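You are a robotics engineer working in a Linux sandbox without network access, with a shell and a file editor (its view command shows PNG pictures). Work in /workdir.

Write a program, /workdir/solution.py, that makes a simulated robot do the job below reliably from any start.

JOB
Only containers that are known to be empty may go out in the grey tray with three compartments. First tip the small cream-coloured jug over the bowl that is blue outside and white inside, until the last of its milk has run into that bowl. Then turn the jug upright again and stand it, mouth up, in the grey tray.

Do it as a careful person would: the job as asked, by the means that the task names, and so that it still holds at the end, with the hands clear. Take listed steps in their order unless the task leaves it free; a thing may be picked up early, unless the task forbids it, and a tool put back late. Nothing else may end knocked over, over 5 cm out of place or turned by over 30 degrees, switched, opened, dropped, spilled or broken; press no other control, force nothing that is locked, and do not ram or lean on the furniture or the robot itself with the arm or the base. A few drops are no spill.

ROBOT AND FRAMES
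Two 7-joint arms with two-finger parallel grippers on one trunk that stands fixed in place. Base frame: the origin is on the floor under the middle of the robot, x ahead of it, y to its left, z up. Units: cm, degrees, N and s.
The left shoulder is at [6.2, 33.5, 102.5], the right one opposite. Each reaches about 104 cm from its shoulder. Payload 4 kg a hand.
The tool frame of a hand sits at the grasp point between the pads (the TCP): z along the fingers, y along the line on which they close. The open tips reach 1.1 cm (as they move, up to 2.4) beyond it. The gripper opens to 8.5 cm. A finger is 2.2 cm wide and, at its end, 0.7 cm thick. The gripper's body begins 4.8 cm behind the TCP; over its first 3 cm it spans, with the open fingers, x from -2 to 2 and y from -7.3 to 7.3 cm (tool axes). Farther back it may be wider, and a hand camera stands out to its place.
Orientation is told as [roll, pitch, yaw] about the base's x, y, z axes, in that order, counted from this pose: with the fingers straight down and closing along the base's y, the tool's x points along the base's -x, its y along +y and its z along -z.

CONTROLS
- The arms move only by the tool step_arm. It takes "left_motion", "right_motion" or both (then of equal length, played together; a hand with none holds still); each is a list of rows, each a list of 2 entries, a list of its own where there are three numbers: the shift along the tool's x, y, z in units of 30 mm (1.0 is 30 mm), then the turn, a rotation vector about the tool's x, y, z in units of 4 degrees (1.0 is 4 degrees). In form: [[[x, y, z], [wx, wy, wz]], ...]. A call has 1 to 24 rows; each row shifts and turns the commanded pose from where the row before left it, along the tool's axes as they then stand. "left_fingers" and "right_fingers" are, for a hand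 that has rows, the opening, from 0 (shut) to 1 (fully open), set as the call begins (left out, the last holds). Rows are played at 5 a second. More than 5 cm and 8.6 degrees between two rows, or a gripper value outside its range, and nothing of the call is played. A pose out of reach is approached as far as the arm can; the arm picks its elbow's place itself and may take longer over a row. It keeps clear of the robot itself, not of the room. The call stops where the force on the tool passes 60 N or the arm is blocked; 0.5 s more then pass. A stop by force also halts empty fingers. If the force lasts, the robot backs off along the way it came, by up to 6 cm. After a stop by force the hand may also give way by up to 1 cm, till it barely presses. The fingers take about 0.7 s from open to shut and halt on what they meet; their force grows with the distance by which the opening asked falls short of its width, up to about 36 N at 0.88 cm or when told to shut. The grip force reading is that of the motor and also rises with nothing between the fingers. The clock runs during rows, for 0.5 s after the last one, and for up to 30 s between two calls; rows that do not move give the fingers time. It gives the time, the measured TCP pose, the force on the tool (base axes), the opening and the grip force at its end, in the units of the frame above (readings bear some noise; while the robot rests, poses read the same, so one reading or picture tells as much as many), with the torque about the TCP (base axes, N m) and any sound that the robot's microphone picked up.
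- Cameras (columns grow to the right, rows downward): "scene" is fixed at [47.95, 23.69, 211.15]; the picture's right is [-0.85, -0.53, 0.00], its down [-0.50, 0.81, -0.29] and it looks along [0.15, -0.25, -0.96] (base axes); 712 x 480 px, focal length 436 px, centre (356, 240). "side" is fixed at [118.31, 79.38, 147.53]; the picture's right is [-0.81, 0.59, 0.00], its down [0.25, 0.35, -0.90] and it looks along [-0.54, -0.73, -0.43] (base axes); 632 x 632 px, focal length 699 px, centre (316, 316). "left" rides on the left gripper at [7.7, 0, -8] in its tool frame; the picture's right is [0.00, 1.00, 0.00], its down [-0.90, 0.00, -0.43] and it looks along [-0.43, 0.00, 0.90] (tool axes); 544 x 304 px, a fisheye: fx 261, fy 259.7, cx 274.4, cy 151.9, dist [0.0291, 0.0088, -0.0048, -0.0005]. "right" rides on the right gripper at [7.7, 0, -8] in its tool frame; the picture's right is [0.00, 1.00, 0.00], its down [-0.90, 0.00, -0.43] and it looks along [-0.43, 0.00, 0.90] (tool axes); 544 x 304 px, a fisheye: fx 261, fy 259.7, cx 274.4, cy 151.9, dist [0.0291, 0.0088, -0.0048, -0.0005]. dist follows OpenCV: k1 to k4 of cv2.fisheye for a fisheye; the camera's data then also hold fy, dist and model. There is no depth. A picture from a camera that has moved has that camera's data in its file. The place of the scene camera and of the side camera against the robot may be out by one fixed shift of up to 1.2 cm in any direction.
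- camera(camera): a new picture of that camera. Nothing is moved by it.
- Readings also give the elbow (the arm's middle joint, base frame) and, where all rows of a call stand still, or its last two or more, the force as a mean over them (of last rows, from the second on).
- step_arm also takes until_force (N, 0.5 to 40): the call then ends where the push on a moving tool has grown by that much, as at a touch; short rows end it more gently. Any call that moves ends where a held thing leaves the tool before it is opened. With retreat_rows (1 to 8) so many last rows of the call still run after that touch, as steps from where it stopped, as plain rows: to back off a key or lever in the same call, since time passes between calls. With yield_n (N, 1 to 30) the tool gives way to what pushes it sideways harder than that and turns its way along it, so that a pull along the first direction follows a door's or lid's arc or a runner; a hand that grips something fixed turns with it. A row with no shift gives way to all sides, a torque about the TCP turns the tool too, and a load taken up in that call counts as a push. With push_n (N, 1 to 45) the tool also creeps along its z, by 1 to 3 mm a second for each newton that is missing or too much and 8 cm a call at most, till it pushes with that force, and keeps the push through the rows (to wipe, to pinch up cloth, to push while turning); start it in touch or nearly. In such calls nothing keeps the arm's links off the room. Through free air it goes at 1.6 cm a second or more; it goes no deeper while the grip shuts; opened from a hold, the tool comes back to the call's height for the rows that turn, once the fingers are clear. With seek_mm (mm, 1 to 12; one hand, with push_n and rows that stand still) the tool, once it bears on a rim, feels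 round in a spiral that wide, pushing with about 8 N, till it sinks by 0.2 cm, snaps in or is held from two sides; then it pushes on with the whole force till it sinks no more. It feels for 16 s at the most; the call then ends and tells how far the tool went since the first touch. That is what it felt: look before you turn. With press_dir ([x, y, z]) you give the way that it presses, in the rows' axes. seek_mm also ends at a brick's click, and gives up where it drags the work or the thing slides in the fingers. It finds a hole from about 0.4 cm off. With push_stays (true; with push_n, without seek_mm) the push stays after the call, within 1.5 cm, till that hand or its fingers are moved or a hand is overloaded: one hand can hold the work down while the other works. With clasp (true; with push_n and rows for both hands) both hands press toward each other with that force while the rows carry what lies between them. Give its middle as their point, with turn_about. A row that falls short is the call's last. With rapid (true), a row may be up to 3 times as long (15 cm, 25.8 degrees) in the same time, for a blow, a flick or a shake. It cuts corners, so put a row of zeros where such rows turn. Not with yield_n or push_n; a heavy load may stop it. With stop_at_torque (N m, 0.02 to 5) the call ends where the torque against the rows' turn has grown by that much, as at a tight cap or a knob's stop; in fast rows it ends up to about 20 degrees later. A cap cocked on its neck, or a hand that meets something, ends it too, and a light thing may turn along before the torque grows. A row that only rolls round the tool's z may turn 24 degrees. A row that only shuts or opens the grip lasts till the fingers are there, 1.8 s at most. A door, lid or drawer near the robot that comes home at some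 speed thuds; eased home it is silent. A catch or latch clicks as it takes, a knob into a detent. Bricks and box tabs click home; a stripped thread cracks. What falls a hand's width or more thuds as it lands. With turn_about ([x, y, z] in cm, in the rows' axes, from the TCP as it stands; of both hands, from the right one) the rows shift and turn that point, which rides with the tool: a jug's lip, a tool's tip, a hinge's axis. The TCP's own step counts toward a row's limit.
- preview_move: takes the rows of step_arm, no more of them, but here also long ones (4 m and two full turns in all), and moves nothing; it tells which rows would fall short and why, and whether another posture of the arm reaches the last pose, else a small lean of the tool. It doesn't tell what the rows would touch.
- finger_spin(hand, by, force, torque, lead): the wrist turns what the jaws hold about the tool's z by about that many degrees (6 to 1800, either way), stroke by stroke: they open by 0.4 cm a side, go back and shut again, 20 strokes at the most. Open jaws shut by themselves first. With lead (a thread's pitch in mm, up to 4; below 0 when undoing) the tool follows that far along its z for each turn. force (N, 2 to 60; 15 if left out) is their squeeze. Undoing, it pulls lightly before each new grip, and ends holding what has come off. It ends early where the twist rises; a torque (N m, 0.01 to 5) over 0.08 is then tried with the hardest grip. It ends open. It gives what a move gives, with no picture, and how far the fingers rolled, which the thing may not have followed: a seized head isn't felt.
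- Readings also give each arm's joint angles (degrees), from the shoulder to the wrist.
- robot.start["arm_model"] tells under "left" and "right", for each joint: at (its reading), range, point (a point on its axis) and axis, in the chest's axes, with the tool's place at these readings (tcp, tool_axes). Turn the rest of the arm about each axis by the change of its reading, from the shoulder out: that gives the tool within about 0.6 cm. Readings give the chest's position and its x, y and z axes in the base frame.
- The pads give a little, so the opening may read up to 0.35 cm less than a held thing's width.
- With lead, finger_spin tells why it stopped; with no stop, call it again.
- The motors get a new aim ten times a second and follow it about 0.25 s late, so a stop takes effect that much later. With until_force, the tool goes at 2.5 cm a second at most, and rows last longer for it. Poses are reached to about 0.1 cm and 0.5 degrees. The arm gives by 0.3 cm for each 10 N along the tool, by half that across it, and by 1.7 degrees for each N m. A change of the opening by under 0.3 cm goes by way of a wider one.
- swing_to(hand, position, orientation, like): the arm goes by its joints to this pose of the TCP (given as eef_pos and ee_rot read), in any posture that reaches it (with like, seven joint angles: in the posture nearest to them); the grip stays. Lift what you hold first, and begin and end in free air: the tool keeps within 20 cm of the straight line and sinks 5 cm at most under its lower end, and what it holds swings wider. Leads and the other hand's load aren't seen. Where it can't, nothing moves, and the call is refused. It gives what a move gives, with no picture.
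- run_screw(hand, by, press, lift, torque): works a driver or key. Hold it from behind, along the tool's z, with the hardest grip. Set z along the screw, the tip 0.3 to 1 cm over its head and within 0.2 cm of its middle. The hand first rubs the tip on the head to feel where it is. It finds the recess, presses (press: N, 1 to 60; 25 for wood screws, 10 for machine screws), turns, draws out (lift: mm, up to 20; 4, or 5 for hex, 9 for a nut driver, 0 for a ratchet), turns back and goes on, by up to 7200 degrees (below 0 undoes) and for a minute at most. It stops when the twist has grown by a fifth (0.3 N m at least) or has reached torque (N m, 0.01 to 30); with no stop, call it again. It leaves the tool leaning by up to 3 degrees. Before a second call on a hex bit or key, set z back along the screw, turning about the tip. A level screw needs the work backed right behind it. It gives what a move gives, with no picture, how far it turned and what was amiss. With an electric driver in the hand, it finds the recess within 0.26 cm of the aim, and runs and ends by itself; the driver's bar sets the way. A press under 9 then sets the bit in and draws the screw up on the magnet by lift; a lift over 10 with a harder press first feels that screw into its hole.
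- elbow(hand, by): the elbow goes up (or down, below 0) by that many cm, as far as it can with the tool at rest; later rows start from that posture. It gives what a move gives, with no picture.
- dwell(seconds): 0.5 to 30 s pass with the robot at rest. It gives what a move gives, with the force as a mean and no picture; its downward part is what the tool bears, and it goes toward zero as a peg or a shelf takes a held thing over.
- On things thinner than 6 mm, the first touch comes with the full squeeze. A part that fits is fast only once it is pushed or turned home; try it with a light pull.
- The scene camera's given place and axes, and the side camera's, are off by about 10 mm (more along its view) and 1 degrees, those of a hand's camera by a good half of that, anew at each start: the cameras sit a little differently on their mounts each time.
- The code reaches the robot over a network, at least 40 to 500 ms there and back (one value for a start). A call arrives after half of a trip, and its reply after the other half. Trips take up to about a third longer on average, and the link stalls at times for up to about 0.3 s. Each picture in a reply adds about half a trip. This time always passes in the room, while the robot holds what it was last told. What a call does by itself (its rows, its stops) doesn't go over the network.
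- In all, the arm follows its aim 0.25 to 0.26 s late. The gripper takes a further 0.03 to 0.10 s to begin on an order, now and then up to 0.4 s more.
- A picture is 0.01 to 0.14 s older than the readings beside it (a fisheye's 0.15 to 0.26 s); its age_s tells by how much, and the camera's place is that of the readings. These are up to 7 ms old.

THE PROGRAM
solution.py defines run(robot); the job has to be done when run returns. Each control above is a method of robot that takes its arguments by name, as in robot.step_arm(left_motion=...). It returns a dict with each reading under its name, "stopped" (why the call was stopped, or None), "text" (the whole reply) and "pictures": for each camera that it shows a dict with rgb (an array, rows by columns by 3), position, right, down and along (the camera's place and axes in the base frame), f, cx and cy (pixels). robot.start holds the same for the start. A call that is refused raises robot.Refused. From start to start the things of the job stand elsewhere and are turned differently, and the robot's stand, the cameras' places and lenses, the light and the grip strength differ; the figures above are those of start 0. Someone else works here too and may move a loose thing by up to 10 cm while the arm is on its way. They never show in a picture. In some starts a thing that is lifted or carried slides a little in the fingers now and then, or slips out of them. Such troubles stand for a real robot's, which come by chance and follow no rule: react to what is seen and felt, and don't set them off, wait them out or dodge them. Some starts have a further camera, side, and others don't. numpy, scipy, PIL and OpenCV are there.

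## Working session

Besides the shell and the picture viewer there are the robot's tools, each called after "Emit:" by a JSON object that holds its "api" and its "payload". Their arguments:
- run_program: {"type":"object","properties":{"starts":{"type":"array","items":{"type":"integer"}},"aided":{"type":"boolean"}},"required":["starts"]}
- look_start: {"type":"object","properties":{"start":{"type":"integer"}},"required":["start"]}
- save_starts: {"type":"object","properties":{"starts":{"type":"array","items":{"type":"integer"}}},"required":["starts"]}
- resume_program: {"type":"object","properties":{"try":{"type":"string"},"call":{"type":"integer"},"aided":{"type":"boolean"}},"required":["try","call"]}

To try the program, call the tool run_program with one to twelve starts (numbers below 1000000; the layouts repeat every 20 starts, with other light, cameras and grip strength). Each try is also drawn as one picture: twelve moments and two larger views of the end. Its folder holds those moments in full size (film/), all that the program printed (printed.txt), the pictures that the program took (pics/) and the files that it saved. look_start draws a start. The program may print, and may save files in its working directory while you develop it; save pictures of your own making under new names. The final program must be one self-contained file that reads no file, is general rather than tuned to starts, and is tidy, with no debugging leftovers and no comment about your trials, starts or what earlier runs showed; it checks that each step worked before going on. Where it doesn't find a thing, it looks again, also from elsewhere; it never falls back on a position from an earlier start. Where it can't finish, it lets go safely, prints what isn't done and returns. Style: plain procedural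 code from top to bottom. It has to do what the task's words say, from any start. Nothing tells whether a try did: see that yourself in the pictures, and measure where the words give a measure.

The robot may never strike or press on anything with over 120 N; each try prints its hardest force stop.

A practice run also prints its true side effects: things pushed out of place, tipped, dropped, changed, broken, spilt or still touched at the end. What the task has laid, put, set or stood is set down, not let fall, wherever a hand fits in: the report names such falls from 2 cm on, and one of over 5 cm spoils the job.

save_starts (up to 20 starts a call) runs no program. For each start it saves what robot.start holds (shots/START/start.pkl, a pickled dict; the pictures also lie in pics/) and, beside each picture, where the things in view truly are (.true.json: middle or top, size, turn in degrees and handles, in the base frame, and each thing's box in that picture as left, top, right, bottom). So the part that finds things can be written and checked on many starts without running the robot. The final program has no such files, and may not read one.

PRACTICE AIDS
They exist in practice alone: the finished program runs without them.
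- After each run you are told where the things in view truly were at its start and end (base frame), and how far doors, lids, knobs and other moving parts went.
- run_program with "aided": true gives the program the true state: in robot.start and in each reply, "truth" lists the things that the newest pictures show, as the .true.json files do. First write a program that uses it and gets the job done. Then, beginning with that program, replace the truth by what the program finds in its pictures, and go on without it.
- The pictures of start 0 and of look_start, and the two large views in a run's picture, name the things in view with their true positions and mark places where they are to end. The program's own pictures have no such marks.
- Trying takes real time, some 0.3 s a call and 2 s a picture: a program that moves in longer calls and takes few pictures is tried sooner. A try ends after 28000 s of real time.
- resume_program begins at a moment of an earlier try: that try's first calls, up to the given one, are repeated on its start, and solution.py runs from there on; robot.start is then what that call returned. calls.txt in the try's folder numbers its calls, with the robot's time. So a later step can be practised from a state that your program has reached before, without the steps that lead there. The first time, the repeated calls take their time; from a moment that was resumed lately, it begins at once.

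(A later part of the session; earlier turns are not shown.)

```bash
cd /workdir/dev; ls; wc -l p*.py; cat p0_head.py p1_see.py
```

```text
base.py
brief.sh
build.sh
clean.py
common.py
core.py
exp2.py
exp3.py
exp4.py
exp5.py
fitshape.py
fitshape2.py
hand.py
inhand.py
lint.py
logs.py
mont.py
p0_head.py
p0_neck.py
p1_see.py
p2_move.py
p2_neck.py
p3_main.py
prof.py
scen1.py
shadow.py
shape.pkl
shape2.pkl
stub_see.py
t_col.py
t_find.py
t_held.py
t_in.py
t_lay.py
t_mid.py
t_near.py
t_plan.py
t_plan4.py
t_plan5.py
t_pour.py
t_rand.py
t_see.py
t_tray.py
  227 p0_head.py
  130 p0_neck.py
  212 p1_see.py
  266 p2_move.py
  304 p2_neck.py
  264 p3_main.py
   13 prof.py
 1416 total
"""Empty the milk jug into the blue and white bowl, then stand it in the grey tray.

The right hand takes the jug from the side, with one finger through the handle and the other under the spout,
so that a roll of the wrist pours. Things are found by fitting their outlines in the pictures of that hand's camera.
Lengths are in cm and angles in degrees, in the base frame unless a name says otherwise.
A pose is a pair (position, axes). A thing's frame is under the middle of its foot; the jug's x points to its handle.
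"""
import cv2
import numpy as np
from scipy import ndimage
from scipy.interpolate import CubicSpline
from scipy.spatial.transform import Rotation, Slerp

UP = np.array([0.0, 0.0, 1.0])
FINGERS_DOWN = np.diag([-1.0, 1.0, -1.0])
STILL = [[0.0, 0.0, 0.0], [0.0, 0.0, 0.0]]

# The counter and the things of the job. Walls and the handle are given as (radius, height).
COUNTER, COUNTER_FRONT, FREE_X = 91.0, 62.0, (73.0, 89.0)
JUG_WALL = [(2.75, 0.15), (3.03, 1.0), (3.54, 2.5), (3.74, 4.0), (3.46, 5.5), (3.17, 7.0), (3.06, 8.3), (3.12, 9.6)]
JUG_HANDLE = [(3.11, 7.77), (4.8, 8.78), (6.66, 7.89), (7.19, 6.49), (6.25, 4.4), (4.84, 3.1), (3.56, 2.3)]
JUG_HEIGHT, JUG_NECK = 10.03, 8.6
SPOUT_TIP = np.array([-3.9, 0.0, JUG_HEIGHT])
LOOP_RADIUS, LOOP_HEIGHT = 4.0, 6.2
BOWL_WALL = [(3.4, 0.05), (4.02, 0.8), (4.75, 1.6), (6.03, 3.0), (7.07, 5.0), (7.45, 6.6)]
BOWL_RADIUS, BOWL_HEIGHT = 7.45, 6.8
TRAY_LENGTH, TRAY_WIDTH, TRAY_HEIGHT, TRAY_FLOOR = 47.0, 23.6, 4.2, 0.4
DIVIDERS = (-7.8, 7.8)

# The arm: the wrist lies this far behind the TCP and works within this span from the shoulder.
HAND_LENGTH = 31.0
WRIST_SPAN = (31.0, 71.3)

# The way of working. Nothing runs out of the jug up to DRY_TILT, and all of it does from EMPTY_TILT on.
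VANTAGES = [((47.0, -14.0, 121.0), 0.0), ((50.0, -30.0, 116.0), -25.0), ((50.0, 0.0, 116.0), 25.0),
            ((50.0, -30.0, 116.0), 15.0), ((58.0, -10.0, 128.0), -15.0)]
STAND_OFF, AWKWARD = 7.0, 40.0
CARRY_LEVEL = COUNTER + 11.0
DRY_TILT, EMPTY_TILT, POUR_TILT = 55.0, 120.0, 132.0

# A map of the counter, seen from above.
CELL = 0.5
MAP_X, MAP_Y = np.meshgrid(np.arange(45.0, 125.0, CELL), np.arange(-85.0, 75.0, CELL), indexing="ij")
MAP_XY = np.stack([MAP_X, MAP_Y], axis=-1)


# ---------------------------------------------------------------- geometry

def wrap(angle):
    return (angle + 180.0) % 360.0 - 180.0


def unit(vectors):
    return vectors / np.maximum(np.linalg.norm(vectors, axis=-1, keepdims=True), 1e-9)


def heading(angle):
    """The level unit vector (or vectors) at this azimuth."""
    angle = np.radians(angle)
    return np.stack([np.cos(angle), np.sin(angle), np.zeros_like(angle)], axis=-1)


def azimuth_of(vector):
    return np.degrees(np.arctan2(vector[..., 1], vector[..., 0]))


def angle_between(a, b):
    return np.degrees(np.arctan2(np.linalg.norm(np.cross(a, b)), a @ b))


def turn(axis, angle):
    return Rotation.from_rotvec(np.radians(angle) * unit(axis)).as_matrix()


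def hand_axes(azimuth, dip):
    """Tool axes with the fingers along this azimuth, dipped below level, and the camera on top."""
    z = heading(azimuth) * np.cos(np.radians(dip)) - UP * np.sin(np.radians(dip))
    y = heading(azimuth - 90.0)
    return np.stack([np.cross(y, z), y, z], axis=1)


def placed(pose, points):
    return pose[0] + points @ pose[1].T


def compose(outer, inner):
    return placed(outer, inner[0]), outer[1] @ inner[1]


def inverse(pose):
    return -pose[1].T @ pose[0], pose[1].T


def shifted(pose, shift):
    return pose[0] + shift, pose[1]


def backed_off(pose, distance):
    return shifted(pose, -distance * pose[1][:, 2])


def turned(pose, angle):
    """The pose turned about the vertical through its own position."""
    return pose[0], turn(UP, angle) @ pose[1]


def nudged(pose, step, pivot):
    """The pose after a step (shift and rotation vector) along its own axes, turning about a point of its own."""
    axes = Rotation.from_rotvec(step[3:], degrees=True).as_matrix()
    return compose(pose, (step[:3] + pivot - axes @ pivot, axes))


def yaw_of(pose):
    return azimuth_of(pose[1][:, 0])


def tilt_of(pose):
    return angle_between(pose[1][:, 2], UP)


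def gap(a, b):
    """The level distance between two poses."""
    return np.linalg.norm((a[0] - b[0])[:2])


def twist_between(a, b):
    return np.degrees(Rotation.from_matrix(a[1].T @ b[1]).magnitude())


# ---------------------------------------------------------------- shapes

def spline(knots, count):
    way = np.concatenate([[0.0], np.cumsum(np.linalg.norm(np.diff(knots, axis=0), axis=1))])
    return CubicSpline(way, knots)(np.linspace(0.0, way[-1], count))


def circle(radius, count):
    return radius * heading(np.linspace(0.0, 360.0, count + 1))


def rectangle(length, width, count):
    corners = np.array([[1, 0, 0], [1, 1, 0], [-1, 1, 0], [-1, -1, 0], [1, -1, 0], [1, 0, 0]]) * [length, width, 0] / 2
    return np.linspace(corners[:-1], corners[1:], count, axis=1).reshape(-1, 3)


def loft(line, profile, normal=UP):
    """A grid of points: the profile (outward, along the normal) swept along a line that is square to the normal."""
    outward = unit(np.cross(np.gradient(line, axis=0), normal))
    return line[:, None] + outward[:, None] * profile[:, :1] + normal * profile[:, 1:]


def vessel(wall, height, lip):
    """The outside of a round vessel with a rounded lip."""
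    radius = wall[-1][0] + 0.03
    top = (radius - lip, height - lip) + circle(lip, 12)[:7, :2]
    profile = np.vstack([(wall[0][0] - 0.2, 0.0), spline(wall, 24), top, (radius - 2.0 * lip, height - 0.6)])
    return circle(1.0, 72)[:, None] * profile[:, :1] + UP * profile[:, 1:]


def skin(grid):
    """A grid of points with the surface's normal beside each."""
    return np.concatenate([grid, unit(np.cross(np.gradient(grid, axis=0), np.gradient(grid, axis=1)))], axis=-1)


def jug_shape():
    body = vessel(JUG_WALL, JUG_HEIGHT, 0.17)
    spout = np.exp(-(wrap(azimuth_of(body) - 180.0) / 17.6) ** 2) * np.clip((body[..., 2] - 8.0) / 2.0, 0.0, 1.0)
    body += 0.76 * spout[..., None] * unit(body * [1.0, 1.0, 0.0])
    line = np.insert(spline(JUG_HANDLE, 44), 1, 0.0, axis=1)
    handle = loft(line, circle(1.0, 12)[:, :2] * [0.44, 0.67], np.array([0.0, -1.0, 0.0]))
    return {"skins": [skin(body), skin(handle)], "wall": JUG_WALL, "rim": circle(3.0, 24)[1:] + JUG_HEIGHT * UP}


def bowl_shape():
    return {"skins": [skin(vessel(BOWL_WALL, BOWL_HEIGHT, 0.08))], "wall": BOWL_WALL,
            "rim": circle(BOWL_RADIUS - 0.1, 48)[1:] + BOWL_HEIGHT * UP}


def tray_shape():
    edge = rectangle(TRAY_LENGTH - 0.2, TRAY_WIDTH - 0.2, 20)
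    profile = np.array([(-0.1, 0.0), (0.0, 0.0)] + [(0.1, z) for z in np.linspace(0.1, TRAY_HEIGHT - 0.1, 4)]
                       + [(0.0, TRAY_HEIGHT), (-0.1, TRAY_HEIGHT)])
    ridge = circle(0.15, 6)[:4, :2] + [0.0, TRAY_HEIGHT - 0.15]
    dividers = [loft(np.linspace([x, -11.0, 0.0], [x, 11.0, 0.0], 20), ridge) for x in DIVIDERS]
    return {"skins": [skin(grid) for grid in [loft(edge, profile)] + dividers], "wall": [(0.0, 0.0)],
            "rim": edge[1::2] + TRAY_HEIGHT * UP}


def fingertip_shape():
    """The ends of the open fingers, in the tool frame."""
    profile = np.array([(0.05, z) for z in np.linspace(0.0, 0.97, 8)] + [(0.0, 1.02), (-0.1, 1.02)])
    tip = loft(rectangle(1.88, 0.76, 12), profile) + [-0.03, 4.63, 0.0]
    return {"skins": [skin(tip), skin(tip[::-1] * [1, -1, 1])], "wall": [(0.0, 0.0)]}


def box_points(low, high):
    """Points on the faces of a box, close enough together that no wall on the map slips between them."""
    axes = [np.linspace(a, b, int(np.ceil((b - a) / 1.4)) + 1) for a, b in zip(low, high)]
    points = np.stack(np.meshgrid(*axes), axis=-1).reshape(-1, 3)
    return points[(np.isclose(points, low) | np.isclose(points, high)).any(axis=1)]


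def finger_boxes(opening):
    """The pads and the links of both fingers, in the tool frame."""
    tip = np.sqrt(5.7 ** 2 - (opening / 2 - 0.55) ** 2) - 3.2
    boxes = [box_points([-1.1, opening / 2, -2.8], [1.1, opening / 2 + 0.9, tip]),
             box_points([-1.8, opening / 2, -5.0], [1.8, opening / 2 + 3.2, -2.8]),
             box_points([-1.8, 3.0, -9.5], [1.8, 5.0 + 0.28 * opening, -5.0])]
    return boxes + [box * [1, -1, 1] for box in boxes]


def hand_points(opening):
    """The outside of the hand in the tool frame: fingers, body, cameras and wrist."""
    return np.vstack(finger_boxes(opening)
                     + [circle(3.9 if z > -28.0 else 5.0, 16) + z * UP for z in np.arange(-32.0, -8.0, 1.5)]
                     + [box_points([-5.6, -1.8, -12.5], [-3.8, 1.8, -8.6]),
                        box_points([6.0, -1.8, -11.6], [9.8, 1.8, -7.6]),
                        box_points([3.5, -4.8, -16.6], [7.4, 4.8, -14.2])])


JUG, BOWL, TRAY, FINGERTIPS = jug_shape(), bowl_shape(), tray_shape(), fingertip_shape()
JUG_BODY = dict(JUG, skins=JUG["skins"][:1])
JUG_TOP = dict(JUG, skins=[JUG["skins"][0][:, 17:], JUG["skins"][1][:20]])
JUG_POINTS = np.vstack([grid[::4, ::3, :3].reshape(-1, 3) for grid in JUG["skins"]])
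OPEN_HAND, SHUT_HAND = hand_points(8.5), hand_points(7.0)


# ---------------------------------------------------------------- seeing

def project(view, points):
    """Pixels of the points in a fisheye picture."""
    x, y, z = np.moveaxis((points - view["position"]) @ view["axes"], -1, 0)
    radius = np.maximum(np.hypot(x, y), 1e-9)
    angle = np.arctan2(radius, z)
    scale = angle * np.polyval(np.append(view["dist"][::-1], 1.0), np.minimum(angle, 1.5) ** 2) / radius
    return np.stack([view["cx"] + view["f"] * scale * x, view["cy"] + view["fy"] * scale * y], axis=-1)


def sample(image, pixels):
    """The image's values at a list or a grid of pixels; NaN outside of it."""
    grid = (pixels - 0.5).astype(np.float32).reshape(len(pixels), -1, 2)
    values = cv2.remap(image, grid, None, cv2.INTER_LINEAR, borderValue=(np.nan,) * 4)
    return values.reshape(pixels.shape[:-1] + image.shape[2:])


def make_view(picture, tool, camera_shift):
    """A picture with its lightness and two hues (toward red, toward yellow) and the camera's corrected place."""
    smooth = cv2.GaussianBlur(picture["rgb"].astype(np.float32), (0, 0), 0.8)
    red, green, blue = np.log(smooth + 12.0).transpose(2, 0, 1)
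    return dict(picture, tool=tool, position=picture["position"] + tool[1] @ camera_shift,
                axes=np.array([picture["right"], picture["down"], picture["along"]]).T,
                colours=np.dstack([(red + green + blue) / 3.0, red - green, green - blue]))


def blanked(view, blocks):
    """The view without what lies behind these convex clouds of points, given in the tool frame."""
    mask = np.zeros(view["colours"].shape[:2], np.uint8)
    for block in blocks:
        cv2.fillConvexPoly(mask, cv2.convexHull(project(view, placed(view["tool"], block)).astype(np.int32)), 1)
    mask = cv2.dilate(mask, np.ones((9, 9), np.uint8))
    return dict(view, colours=np.where(mask[..., None] > 0, np.float32(np.nan), view["colours"]))


def contrast(difference):
    """How strong an edge a difference of colours makes, from 0 toward 1."""
    size = np.linalg.norm(difference * np.array([1.0, 4.0, 2.5], np.float32), axis=-1)
    return size / (size + 0.2)


def outline(shape, eye):
    """Points and normals, in the shape's frame, where its surface turns away from the eye and is not hidden."""
    found = []
    for grid in shape["skins"] + [grid.transpose(1, 0, 2) for grid in shape["skins"]]:
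        facing = ((grid[..., :3] - eye) * grid[..., 3:]).sum(axis=-1)
        i, j = np.nonzero(facing[:-1] * facing[1:] < 0)
        share = (facing[i, j] / (facing[i, j] - facing[i + 1, j]))[:, None]
        found.append(grid[i, j] * (1.0 - share) + grid[i + 1, j] * share)
    points, normals = np.hsplit(np.vstack(found), 2)
    rays = points[:, None] + unit(eye - points)[:, None] * np.arange(0.0, 12.0, 0.6)[:, None]
    radii, heights = np.transpose(shape["wall"])
    hidden = np.hypot(rays[..., 0], rays[..., 1]) < np.interp(rays[..., 2], heights, radii, left=0.0, right=0.0) - 0.3
    return points[~hidden.any(axis=1)], normals[~hidden.any(axis=1)]


def edges_near(view, shape, pose, reach):
    """For each outline point in sight: the point, its pixel and direction, and how far off and strong the edge is."""
    points, normals = outline(shape, placed(inverse(pose), view["position"]))
    pixels = project(view, placed(pose, points))
    across = unit(project(view, placed(pose, points + 0.01 * normals)) - pixels)
    steps = np.arange(-np.ceil(reach) - 1.0, np.ceil(reach) + 1.1, 0.5)
    colours = sample(view["colours"], pixels[:, None] + across[:, None] * steps[:, None])
    strengths, steps = contrast(colours[:, 4:] - colours[:, :-4]), steps[2:-2]
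    seen = np.isfinite(strengths).all(axis=1)
    strengths = strengths[seen]
    peaks = strengths >= ndimage.maximum_filter1d(strengths, 5, axis=1)
    best = (peaks * strengths * (1.0 - 0.4 * (steps / reach) ** 2)).argmax(axis=1)
    return points[seen], pixels[seen], across[seen], steps[best], strengths[np.arange(len(best)), best]


def evidence(view, shape, pose, slack=2.0):
    """Each outline point in sight counts for the pose if an edge lies within slack pixels of it, else against it."""
    offsets, strengths = edges_near(view, shape, pose, 2.5 * slack)[3:]
    return (np.exp(-(offsets / slack) ** 2) * np.clip(4.0 * strengths - 0.8, 0.0, 1.0) - 0.35).sum()


def pixels_per_cm(view, position):
    return view["f"] / np.linalg.norm(position - view["position"])


def fit(view, shape, pose, freedom, doubt):
    """Draw the outline onto the edges that lie within doubt cm. Freedom: the likely step along and about each axis."""
    pivot, freedom = shape["skins"][0][..., :3].mean(axis=(0, 1)), np.array(freedom, float)
    for reach in np.geomspace(np.clip(doubt * pixels_per_cm(view, placed(pose, pivot)), 3.0, 30.0), 3.0, 7):
        points, pixels, across, offsets, strengths = edges_near(view, shape, pose, reach)
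        slopes = np.stack([((project(view, placed(nudged(pose, 0.01 * step, pivot), points)) - pixels) * across).sum(1)
                           for step in np.diag(freedom)], axis=1) / 0.01
        step = np.zeros(6)
        for scale in (1.0, 0.4, 0.2):
            weights = strengths ** 2 / (reach * (1.0 + ((offsets - slopes @ step) / (scale * reach)) ** 2) ** 2)
            step = np.linalg.solve(slopes.T * weights @ slopes + np.eye(6), slopes.T * weights @ offsets)
        pose = nudged(pose, step * freedom, pivot)
    return evidence(view, shape, pose), pose


def likely_places(view, shape, hue_matches, yaws, near):
    """The poses on the map where the shape's rim best lies on edges and encloses the right hue."""
    rim = shape["rim"]
    fine = ndimage.zoom(np.dstack([MAP_X, MAP_Y, np.full(MAP_X.shape, COUNTER + rim[0, 2])]), (2, 2, 1), order=1)
    plane = cv2.resize(sample(view["colours"], project(view, fine)), MAP_X.shape[::-1], interpolation=cv2.INTER_AREA)
    along_x, along_y = np.gradient(plane, axis=(0, 1))
    strengths = [contrast(2.0 * (x * along_x + y * along_y)) for x, y, _ in heading(np.arange(0.0, 180.0, 15.0))]
    layers = np.nan_to_num(np.array(strengths), nan=0.3)
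    hues = np.where(np.isnan(plane[..., 0]), 0.5, hue_matches(plane)).astype(np.float32)
    scores = []
    for yaw in yaws:
        points = rim @ turn(UP, yaw).T
        bins = np.rint((azimuth_of(np.gradient(points, axis=0)) + 90.0) / 15.0).astype(int) % 12
        edge = sum(looked_up(layers[k], point) for k, point in zip(bins, points)) / len(points)
        hue = sum(looked_up(hues, share * point) for point in points[::2] for share in (0.4, 0.8)) / len(points)
        scores.append(edge * (0.3 + hue))
    best, which = np.max(scores, axis=0), np.argmax(scores, axis=0)
    best[(MAP_X < COUNTER_FRONT) | (np.isnan(plane[..., 0]) & (near is None))] = 0.0
    if near is not None:
        best[np.linalg.norm(MAP_XY - near[0][:2], axis=-1) > 13.0] = 0.0
    peaks = np.argwhere((best == ndimage.maximum_filter(best, 5)) & (best > 0.0))
    peaks = sorted(peaks, key=lambda peak: -best[tuple(peak)])
    return [(np.append(MAP_XY[i, j], COUNTER), turn(UP, yaws[which[i, j]])) for i, j in peaks]


def looked_up(layer, offset):
    """For each cell of the map, the layer's value at this offset from it."""
    return np.roll(layer, np.rint(-offset[:2] / CELL).astype(int), axis=(0, 1))


def is_cream(colours):
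    return (colours[..., 1] < 0.16) & (colours[..., 2] > -0.02) & (colours[..., 2] < 0.5)


def is_white(colours):
    return (colours[..., 0] > 4.0) & (np.abs(colours[..., 1]) < 0.13) & (np.abs(colours[..., 2] - 0.04) < 0.14)


def is_blue(colours):
    return colours[..., 2] < -0.18


def is_grey(colours):
    return (colours[..., 1] + colours[..., 2] < 0.08) & (colours[..., 2] > -0.25)


def share_of(view, points, hue_matches):
    """The share of the points in sight that have the hue."""
    colours = sample(view["colours"], project(view, points))
    return hue_matches(colours).sum() / max(np.isfinite(colours[:, 0]).sum(), 4)


def best_of(fits, least):
    """Of the (evidence, pose) given, the best pose; None if its evidence is less than this."""
    score, pose = max(fits, key=lambda found: found[0], default=(0.0, None))
    return pose if score >= least else None


def find_jug(view, near=None):
    """The pose of the jug where it stands upright, or None."""
    fits, yaws = [], np.arange(0.0, 360.0, 6.0)
    for place in likely_places(view, JUG, is_cream, [0.0], near)[:10 if near is None else 4]:
        score, place = fit(view, JUG_BODY, place, [1, 1, 0, 0, 0, 0], 0.8)
        if score > 10.0 and share_of(view, placed(place, JUG_POINTS), is_cream) > 0.5:
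            slack = max(0.25 * pixels_per_cm(view, place[0]), 2.0)
            scores = np.array([evidence(view, JUG, turned(place, yaw), slack) for yaw in yaws])
            scores[scores < ndimage.maximum_filter1d(scores, 5, mode="wrap")] = -np.inf
            for yaw in yaws[scores.argsort()[-3:]]:
                fits.append(fit(view, JUG, turned(place, yaw), [1, 1, 0, 0, 0, 10], 0.6))
    return best_of(fits, 60.0)


def find_bowl(view, near=None):
    """The pose of the bowl, or None. Unless it is sought near its last place, its blue outside must show."""
    fits = []
    for place in likely_places(view, BOWL, is_white, [0.0], near)[:8 if near is None else 3]:
        score, pose = fit(view, BOWL, place, [1, 1, 0, 0, 0, 0], 1.0)
        side = heading(azimuth_of(view["position"] - pose[0]) + np.linspace(-40.0, 40.0, 9))
        if (share_of(view, placed(pose, BOWL["rim"] * [0.8, 0.8, 1.0]), is_white) > 0.6
                and (near is not None or share_of(view, pose[0] + 7.07 * side + 5.0 * UP, is_blue) > 0.5)):
            fits.append((score, pose))
    return best_of(fits, 20.0 if near is None else 7.0)


def find_tray(view, near=None):
    """The pose of the tray, or None. The fit may tilt it a little, to make up for the camera's own tilt."""
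    fits = []
    for place in likely_places(view, TRAY, is_grey, np.arange(0.0, 180.0, 3.0), near)[:4]:
        place = fit(view, TRAY, place, [1, 1, 0, 0, 0, 3], 1.5)[1]
        score, pose = fit(view, TRAY, place, [1, 1, 0.3, 0.4, 0.4, 3], 1.0)
        if share_of(view, placed(pose, TRAY["rim"] * [0.85, 0.75, 1.0]), is_grey) > 0.6:
            fits.append((score, (np.append(pose[0][:2], COUNTER), turn(UP, yaw_of(pose)))))
    return best_of(fits, 45.0)


def find_held_jug(view, held):
    """The pose of the jug between the fingers, in the tool frame, sought about the one given; or None."""
    starts = [nudged(held, np.array([0.0, 0.0, -slide, pitch, 0.0, 0.0]), LOOP_HEIGHT * UP)
              for slide in (0.0, 0.8) for pitch in (0.0, 10.0, -10.0, 20.0, -20.0)]
    fits = [fit(view, JUG_TOP, compose(view["tool"], start), [0.3, 0.4, 0.4, 6, 4, 6], 0.9) for start in starts]
    pose = best_of(fits, 25.0)
    return None if pose is None else compose(inverse(view["tool"]), pose)


def find_camera_shift(view):
    """How far the camera sits from its stated place, in the tool frame, as the open fingertips show; or None."""
    starts = [shifted(view["tool"], view["tool"][1] @ [x, y, z])
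              for x in (-0.7, 0.0, 0.7) for y in (-0.4, 0.4) for z in (-0.6, 0.6)]
    pose = best_of([fit(view, FINGERTIPS, start, [0.5, 0.5, 0.5, 0, 0, 0], 0.7) for start in starts], 10.0)
    return None if pose is None else view["tool"][1].T @ (view["tool"][0] - pose[0])


FINDERS = {"jug": find_jug, "bowl": find_bowl, "tray": find_tray}
```

```bash
cd /workdir/dev; cat p2_move.py
```

```text
# ---------------------------------------------------------------- moving

def tool_pose(reading, hand="right"):
    axes = Rotation.from_euler("xyz", reading[hand + "_ee_rot"], degrees=True).as_matrix() @ FINGERS_DOWN
    return np.array(reading[hand + "_eef_pos"], float), axes


def rows_along(poses, pace, swivel):
    """Rows that pass through the poses at an even speed: at most pace cm and swivel degrees a row."""
    positions = np.array([pose[0] for pose in poses])
    axes = Rotation.from_matrix([pose[1] for pose in poses])
    spans = np.maximum(np.linalg.norm(np.diff(positions, axis=0), axis=1) / pace,
                       np.degrees((axes[:-1].inv() * axes[1:]).magnitude()) / swivel)
    times = np.concatenate([[0.0], np.cumsum(spans + 1e-6)])
    ticks = np.linspace(0.0, times[-1], int(np.ceil(times[-1])) + 1)
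    positions = np.stack([np.interp(ticks, times, column) for column in positions.T], axis=1)
    axes = Slerp(times, axes)(ticks)
    shifts = axes[:-1].inv().apply(np.diff(positions, axis=0)) / 3.0
    turns = (axes[:-1].inv() * axes[1:]).as_rotvec(degrees=True) / 4.0
    return np.stack([shifts, turns], axis=1).tolist()


def follow(robot, job, poses, pace=3.0, swivel=6.0, **options):
    """Move the right hand through the poses. Tells whether it came to the last one."""
    rows = rows_along([job["aim"]] + list(poses), pace, swivel)
    for first in range(0, len(rows), 24):
        job["reading"] = robot.step_arm(right_motion=rows[first:first + 24], **options)
        if job["reading"]["stopped"]:
            break
    pose = tool_pose(job["reading"])
    arrived = (not job["reading"]["stopped"] and np.linalg.norm(pose[0] - poses[-1][0]) < 0.8
               and twist_between(pose, poses[-1]) < 3.0)
    job["aim"] = poses[-1] if arrived else pose
    return arrived


def set_fingers(robot, job, opening):
    job["reading"] = robot.step_arm(right_motion=[STILL] * 3, right_fingers=opening)
    return job["reading"]["right_gripper_width"]


def swing(robot, job, pose):
    """Go through free air to the pose, with the elbow up and the wrist midway between its stops."""
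    wrist = pose[0] - HAND_LENGTH * pose[1][:, 2] - job["shoulder"]
    bend = np.degrees(2.0 * np.arccos(min(np.linalg.norm(wrist) / 73.5, 1.0)))
    lean = angle_between(wrist, UP) - 0.43 * bend
    like = [azimuth_of(wrist), lean, 0.0, bend, 0.0, angle_between(pose[1][:, 2], UP) - lean - bend, 0.0]
    orientation = Rotation.from_matrix(pose[1] @ FINGERS_DOWN).as_euler("xyz", degrees=True)
    try:
        job["reading"] = robot.swing_to(hand="right", position=pose[0].tolist(), orientation=orientation.tolist(),
                                        like=[float(angle) for angle in like])
    except robot.Refused:
        return follow(robot, job, [pose])
    job["aim"] = tool_pose(job["reading"])
    return np.linalg.norm(job["aim"][0] - pose[0]) < 2.0


def keep_elbow_up(robot, job):
    """A roll of the hand draws the elbow down; bring it back over the line from shoulder to wrist."""
    wrist = job["aim"][0] - HAND_LENGTH * job["aim"][1][:, 2] - job["shoulder"]
    elbow = np.array(job["reading"]["right_elbow"]) - job["shoulder"]
    along = wrist / np.linalg.norm(wrist)
    outward = elbow - (elbow @ along) * along
    rise = np.linalg.norm(outward) * np.hypot(along[0], along[1]) - outward[2]
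    if rise > 6.0:
        job["reading"] = robot.elbow(hand="right", by=float(rise - 1.0))


def park_left_hand(robot, job):
    """Take the left hand out of the way, with its camera turned to the counter."""
    axes = turn(UP, -35.0) @ turn(heading(-90.0), 35.0) @ FINGERS_DOWN
    rows = rows_along([tool_pose(job["reading"], "left"), (np.array([42.0, 42.0, 131.0]), axes)], 3.5, 6.0)
    job["reading"] = robot.step_arm(left_motion=rows[:24])


# ---------------------------------------------------------------- planning

def straight_azimuth(job, position):
    """The azimuth in which the right arm points at this place."""
    return azimuth_of(position - job["shoulder"])


def askew(job, pose):
    """By how much the hand points aside from the arm's own line."""
    return wrap(azimuth_of(pose[1][:, 2]) - straight_azimuth(job, pose[0]))


def in_reach(job, pose):
    wrist = pose[0] - HAND_LENGTH * pose[1][:, 2] - job["shoulder"]
    return (WRIST_SPAN[0] < np.linalg.norm(wrist) < WRIST_SPAN[1]
            and angle_between(wrist * [1, 1, 0], pose[1][:, 2] * [1, 1, 0]) < 80.0)


def on_map(grid, points):
    rows = np.clip(np.rint((points[..., 0] - MAP_X[0, 0]) / CELL).astype(int), 0, grid.shape[0] - 1)
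    columns = np.clip(np.rint((points[..., 1] - MAP_Y[0, 0]) / CELL).astype(int), 0, grid.shape[1] - 1)
    return grid[rows, columns]


def height_map(job, margin):
    """How high the counter, the bowl and the tray's walls stand, each widened by the margin."""
    heights = np.full(MAP_X.shape, COUNTER)
    along, across = np.abs((MAP_XY - job["tray"][0][:2]) @ job["tray"][1][:2, :2]).transpose(2, 0, 1)
    outside = np.maximum(along - TRAY_LENGTH / 2, across - TRAY_WIDTH / 2)
    heights[outside < 0] += TRAY_FLOOR
    walls = (np.abs(outside) < margin) | ((outside < 0) & (np.abs(along - TRAY_LENGTH / 6) < margin))
    heights[walls] = COUNTER + TRAY_HEIGHT
    heights[np.linalg.norm(MAP_XY - job["bowl"][0][:2], axis=-1) < BOWL_RADIUS + margin] = COUNTER + BOWL_HEIGHT
    return heights


def height_maps(job):
    return [height_map(job, margin) for margin in (0.7, 1.3, 1.9, 2.5)]


def clearance(heights, points):
    """By how much the lowest of the points clears what lies under it."""
    return (points[..., 2] - on_map(heights, points)).min(axis=-1)


def grip_cost(job, maps, pose):
    """How awkward it is to bring the open hand to the pose along its fingers; infinite where it can't be done."""
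    way_in = [backed_off(pose, back) for back in np.linspace(0.0, STAND_OFF, 5)]
    if abs(askew(job, pose)) > 55.0 or not (in_reach(job, way_in[0]) and in_reach(job, way_in[-1])):
        return np.inf
    swept = np.vstack([placed(step, OPEN_HAND) for step in way_in])
    room = sum(clearance(heights, swept) > 0.6 for heights in maps)
    return 0.4 * abs(askew(job, pose)) + 6.0 * (len(maps) - room) if room > 0 else np.inf


def through_handle(jug, azimuth, dip):
    """The tool pose that has one finger in the middle of the handle's loop and the other under the spout."""
    axes = hand_axes(azimuth, dip)
    ahead = LOOP_RADIUS / np.tan(np.radians(abs(wrap(azimuth - yaw_of(jug)))))
    return jug[0] + LOOP_HEIGHT * UP + ahead * heading(azimuth) + 0.7 * axes[:, 2], axes


def plan_grip(job, maps, jug):
    """The cost and the tool pose of the best grip through the handle."""
    options = []
    for off_handle in np.outer([1, -1], np.arange(80.0, 101.0, 4.0)).ravel():
        for dip, rise, penalty in ((20.0, 0.0, 0.0), (25.0, 0.0, 7.0), (30.0, 0.0, 15.0), (20.0, 0.45, 15.0)):
            pose = shifted(through_handle(jug, yaw_of(jug) + off_handle, dip), rise * UP)
            options.append((grip_cost(job, maps, pose) + abs(abs(off_handle) - 92.0) + penalty, pose))
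    return min(options, key=lambda option: option[0])


def neck_holds(job, maps, jug):
    """The tool poses in which the fingers can close on the jug's neck, from the spout's side or over the handle."""
    ways = [(off_handle, dip) for off_handle in np.arange(-45.0, 46.0, 15.0) for dip in (35.0, 25.0, 45.0)]
    ways += [(off_handle, dip) for off_handle in np.arange(150.0, 211.0, 15.0) for dip in (45.0, 52.0, 40.0)]
    holds = [(jug[0] + JUG_NECK * UP, hand_axes(yaw_of(jug) + off_handle, dip)) for off_handle, dip in ways]
    return [pose for pose in holds if grip_cost(job, maps, pose) < np.inf]


def plan_shuffle(job, maps, jug):
    """How to turn the jug by its neck, and if need be slide it, so that it can then be gripped through its handle.

    Gives the cost, the tool pose for the neck, the shift and the angle.
    """
    holds, options = neck_holds(job, maps, jug), [(np.inf, None, None, None)]
    for shift in [np.zeros(3), *(7.0 * heading(np.array([180.0, -135.0, 135.0, -90.0, 90.0, 0.0])))]:
        if min(option[0] for option in options) < 1.5 * AWKWARD:
            break
        if shift.any() and not FREE_X[0] <= (jug[0] + shift)[0] <= FREE_X[1]:
            continue
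        for angle in (0.0, *np.outer([1, -1], np.arange(20.0, 81.0, 15.0)).ravel()):
            steps = [(share * shift, share * angle) for share in np.linspace(0.2, 1.0, 5)]
            jugs = [turned(shifted(jug, step), part) for step, part in steps]
            if min(clearance(maps[0], placed(pose, JUG_POINTS)) for pose in jugs) < -0.1:
                continue
            afterwards = min(plan_grip(job, maps, jugs[-1])[0], 200.0 - abs(angle))
            for hold in holds:
                during = max(grip_cost(job, maps, turned(shifted(hold, step), part)) for step, part in steps[::2])
                options.append((afterwards + 0.7 * during, hold, shift, angle))
    return min(options, key=lambda option: option[0])


def upright_axes(job, azimuth):
    """Tool axes, pointing along this azimuth, with which the held jug is upright."""
    axes = job["held"][1].T
    return turn(UP, azimuth - azimuth_of(axes[:, 2])) @ axes


def holding(job, point_of_jug, position, axes):
    """The tool pose with these axes that brings a point of the held jug to the position."""
    return position - axes @ placed(job["held"], point_of_jug), axes


def load_points(job):
    """The hand and the jug in it, in the tool frame."""
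    return np.vstack([SHUT_HAND, placed(job["held"], JUG_POINTS)])


def aloft(job, pose):
    """The pose, raised if need be so that hand and jug pass over the things on the counter."""
    return shifted(pose, max(CARRY_LEVEL - placed(pose, load_points(job))[:, 2].min(), 0.0) * UP)


def plan_pour(job, azimuth, first, last):
    """Tool poses that tilt the jug toward its spout, with the lip low over the middle of the bowl."""
    heights, upright, poses = height_map(job, 3.0), upright_axes(job, azimuth), []
    toward = -(upright @ job["held"][1])[:, 0]
    for tilt in np.linspace(first, last, 12):
        pose = holding(job, SPOUT_TIP, job["bowl"][0] - toward, turn(np.cross(UP, toward), tilt) @ upright)
        poses.append(shifted(pose, (1.5 - clearance(heights, placed(pose, load_points(job)))) * UP))
    return poses


def choose_pour(job):
    """The hand's azimuth for pouring, or None."""
    straight = straight_azimuth(job, job["bowl"][0])
    for off in (0.0, 12.0, -12.0, 24.0, -24.0):
        azimuth = straight + off + 8.0 * np.sign(job["held"][1][1, 0])
        if all(in_reach(job, pose) for pose in plan_pour(job, azimuth, 0.0, POUR_TILT)):
            return azimuth
    return None


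def standing_pose(job, spot, azimuth, lean):
    """The tool pose in which the held jug touches down at the spot, leaning away from the hand by this angle."""
    axes = turn(heading(azimuth + 90.0), lean) @ upright_axes(job, azimuth)
    pose = holding(job, np.zeros(3), spot, axes)
    return shifted(pose, (spot[2] - placed(compose(pose, job["held"]), JUG_POINTS)[:, 2].min()) * UP)


def choose_stand(job, spots):
    """Of the (cost, spot) given, the (spot, azimuth, lean) that leaves hand and jug the most room, or None."""
    maps = height_maps(job)
    dip = tilt_of((None, upright_axes(job, 0.0))) - 90.0
    options = []
    for lean in np.unique(np.clip(20.0 - dip, 0.0, [0.0, 5.0, 10.0, 15.0])):
        for cost, spot in spots:
            for off in np.arange(-30.0, 31.0, 10.0):
                azimuth = straight_azimuth(job, spot) + off
                pose = standing_pose(job, spot, azimuth, lean)
                if not (in_reach(job, pose) and in_reach(job, shifted(pose, 10.0 * UP))):
                    continue
                jug = compose(pose, job["held"])
                hands = [pose, through_handle((spot, jug[1]), azimuth, max(dip, 22.0))]
                hands, jug = np.vstack([placed(hand, OPEN_HAND) for hand in hands]), placed(jug, JUG_POINTS)
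                room = sum(clearance(heights, hands) > 0.5 and clearance(heights, jug) > -0.1 for heights in maps)
                if room > 0:
                    options.append((cost + 0.03 * abs(off) + 0.2 * lean - 2.0 * room, (spot, azimuth, lean)))
    return min(options, key=lambda option: option[0], default=(None, None))[1]


def spots_in_tray(job):
    """Places on the floor of the three compartments, each with a cost: the middle of the tray is the cheapest."""
    spots = []
    for middle in (-TRAY_LENGTH / 3, 0.0, TRAY_LENGTH / 3):
        for along in (-2.0, -1.0, 0.0, 1.0, 2.0):
            for across in (-4.0, -2.0, 0.0, 2.0, 4.0):
                spot = placed(job["tray"], np.array([middle + along, across, TRAY_FLOOR]))
                spots.append((0.1 * np.linalg.norm(spot - job["shoulder"]) + 0.15 * np.hypot(middle + along, across),
                              spot))
    return spots


def spots_on_counter(job):
    """Places on the counter round the one where the jug was taken from, each with a cost."""
    spots = [np.array([x, y, COUNTER]) for x in np.arange(*FREE_X, 3.0) for y in np.arange(-45.0, 6.0, 3.0)]
    spots = [spot for spot in spots + [job["jug"][0]] if on_map(height_map(job, 3.0), spot) == COUNTER]
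    return [(np.linalg.norm(spot - job["jug"][0]), spot) for spot in spots]
```

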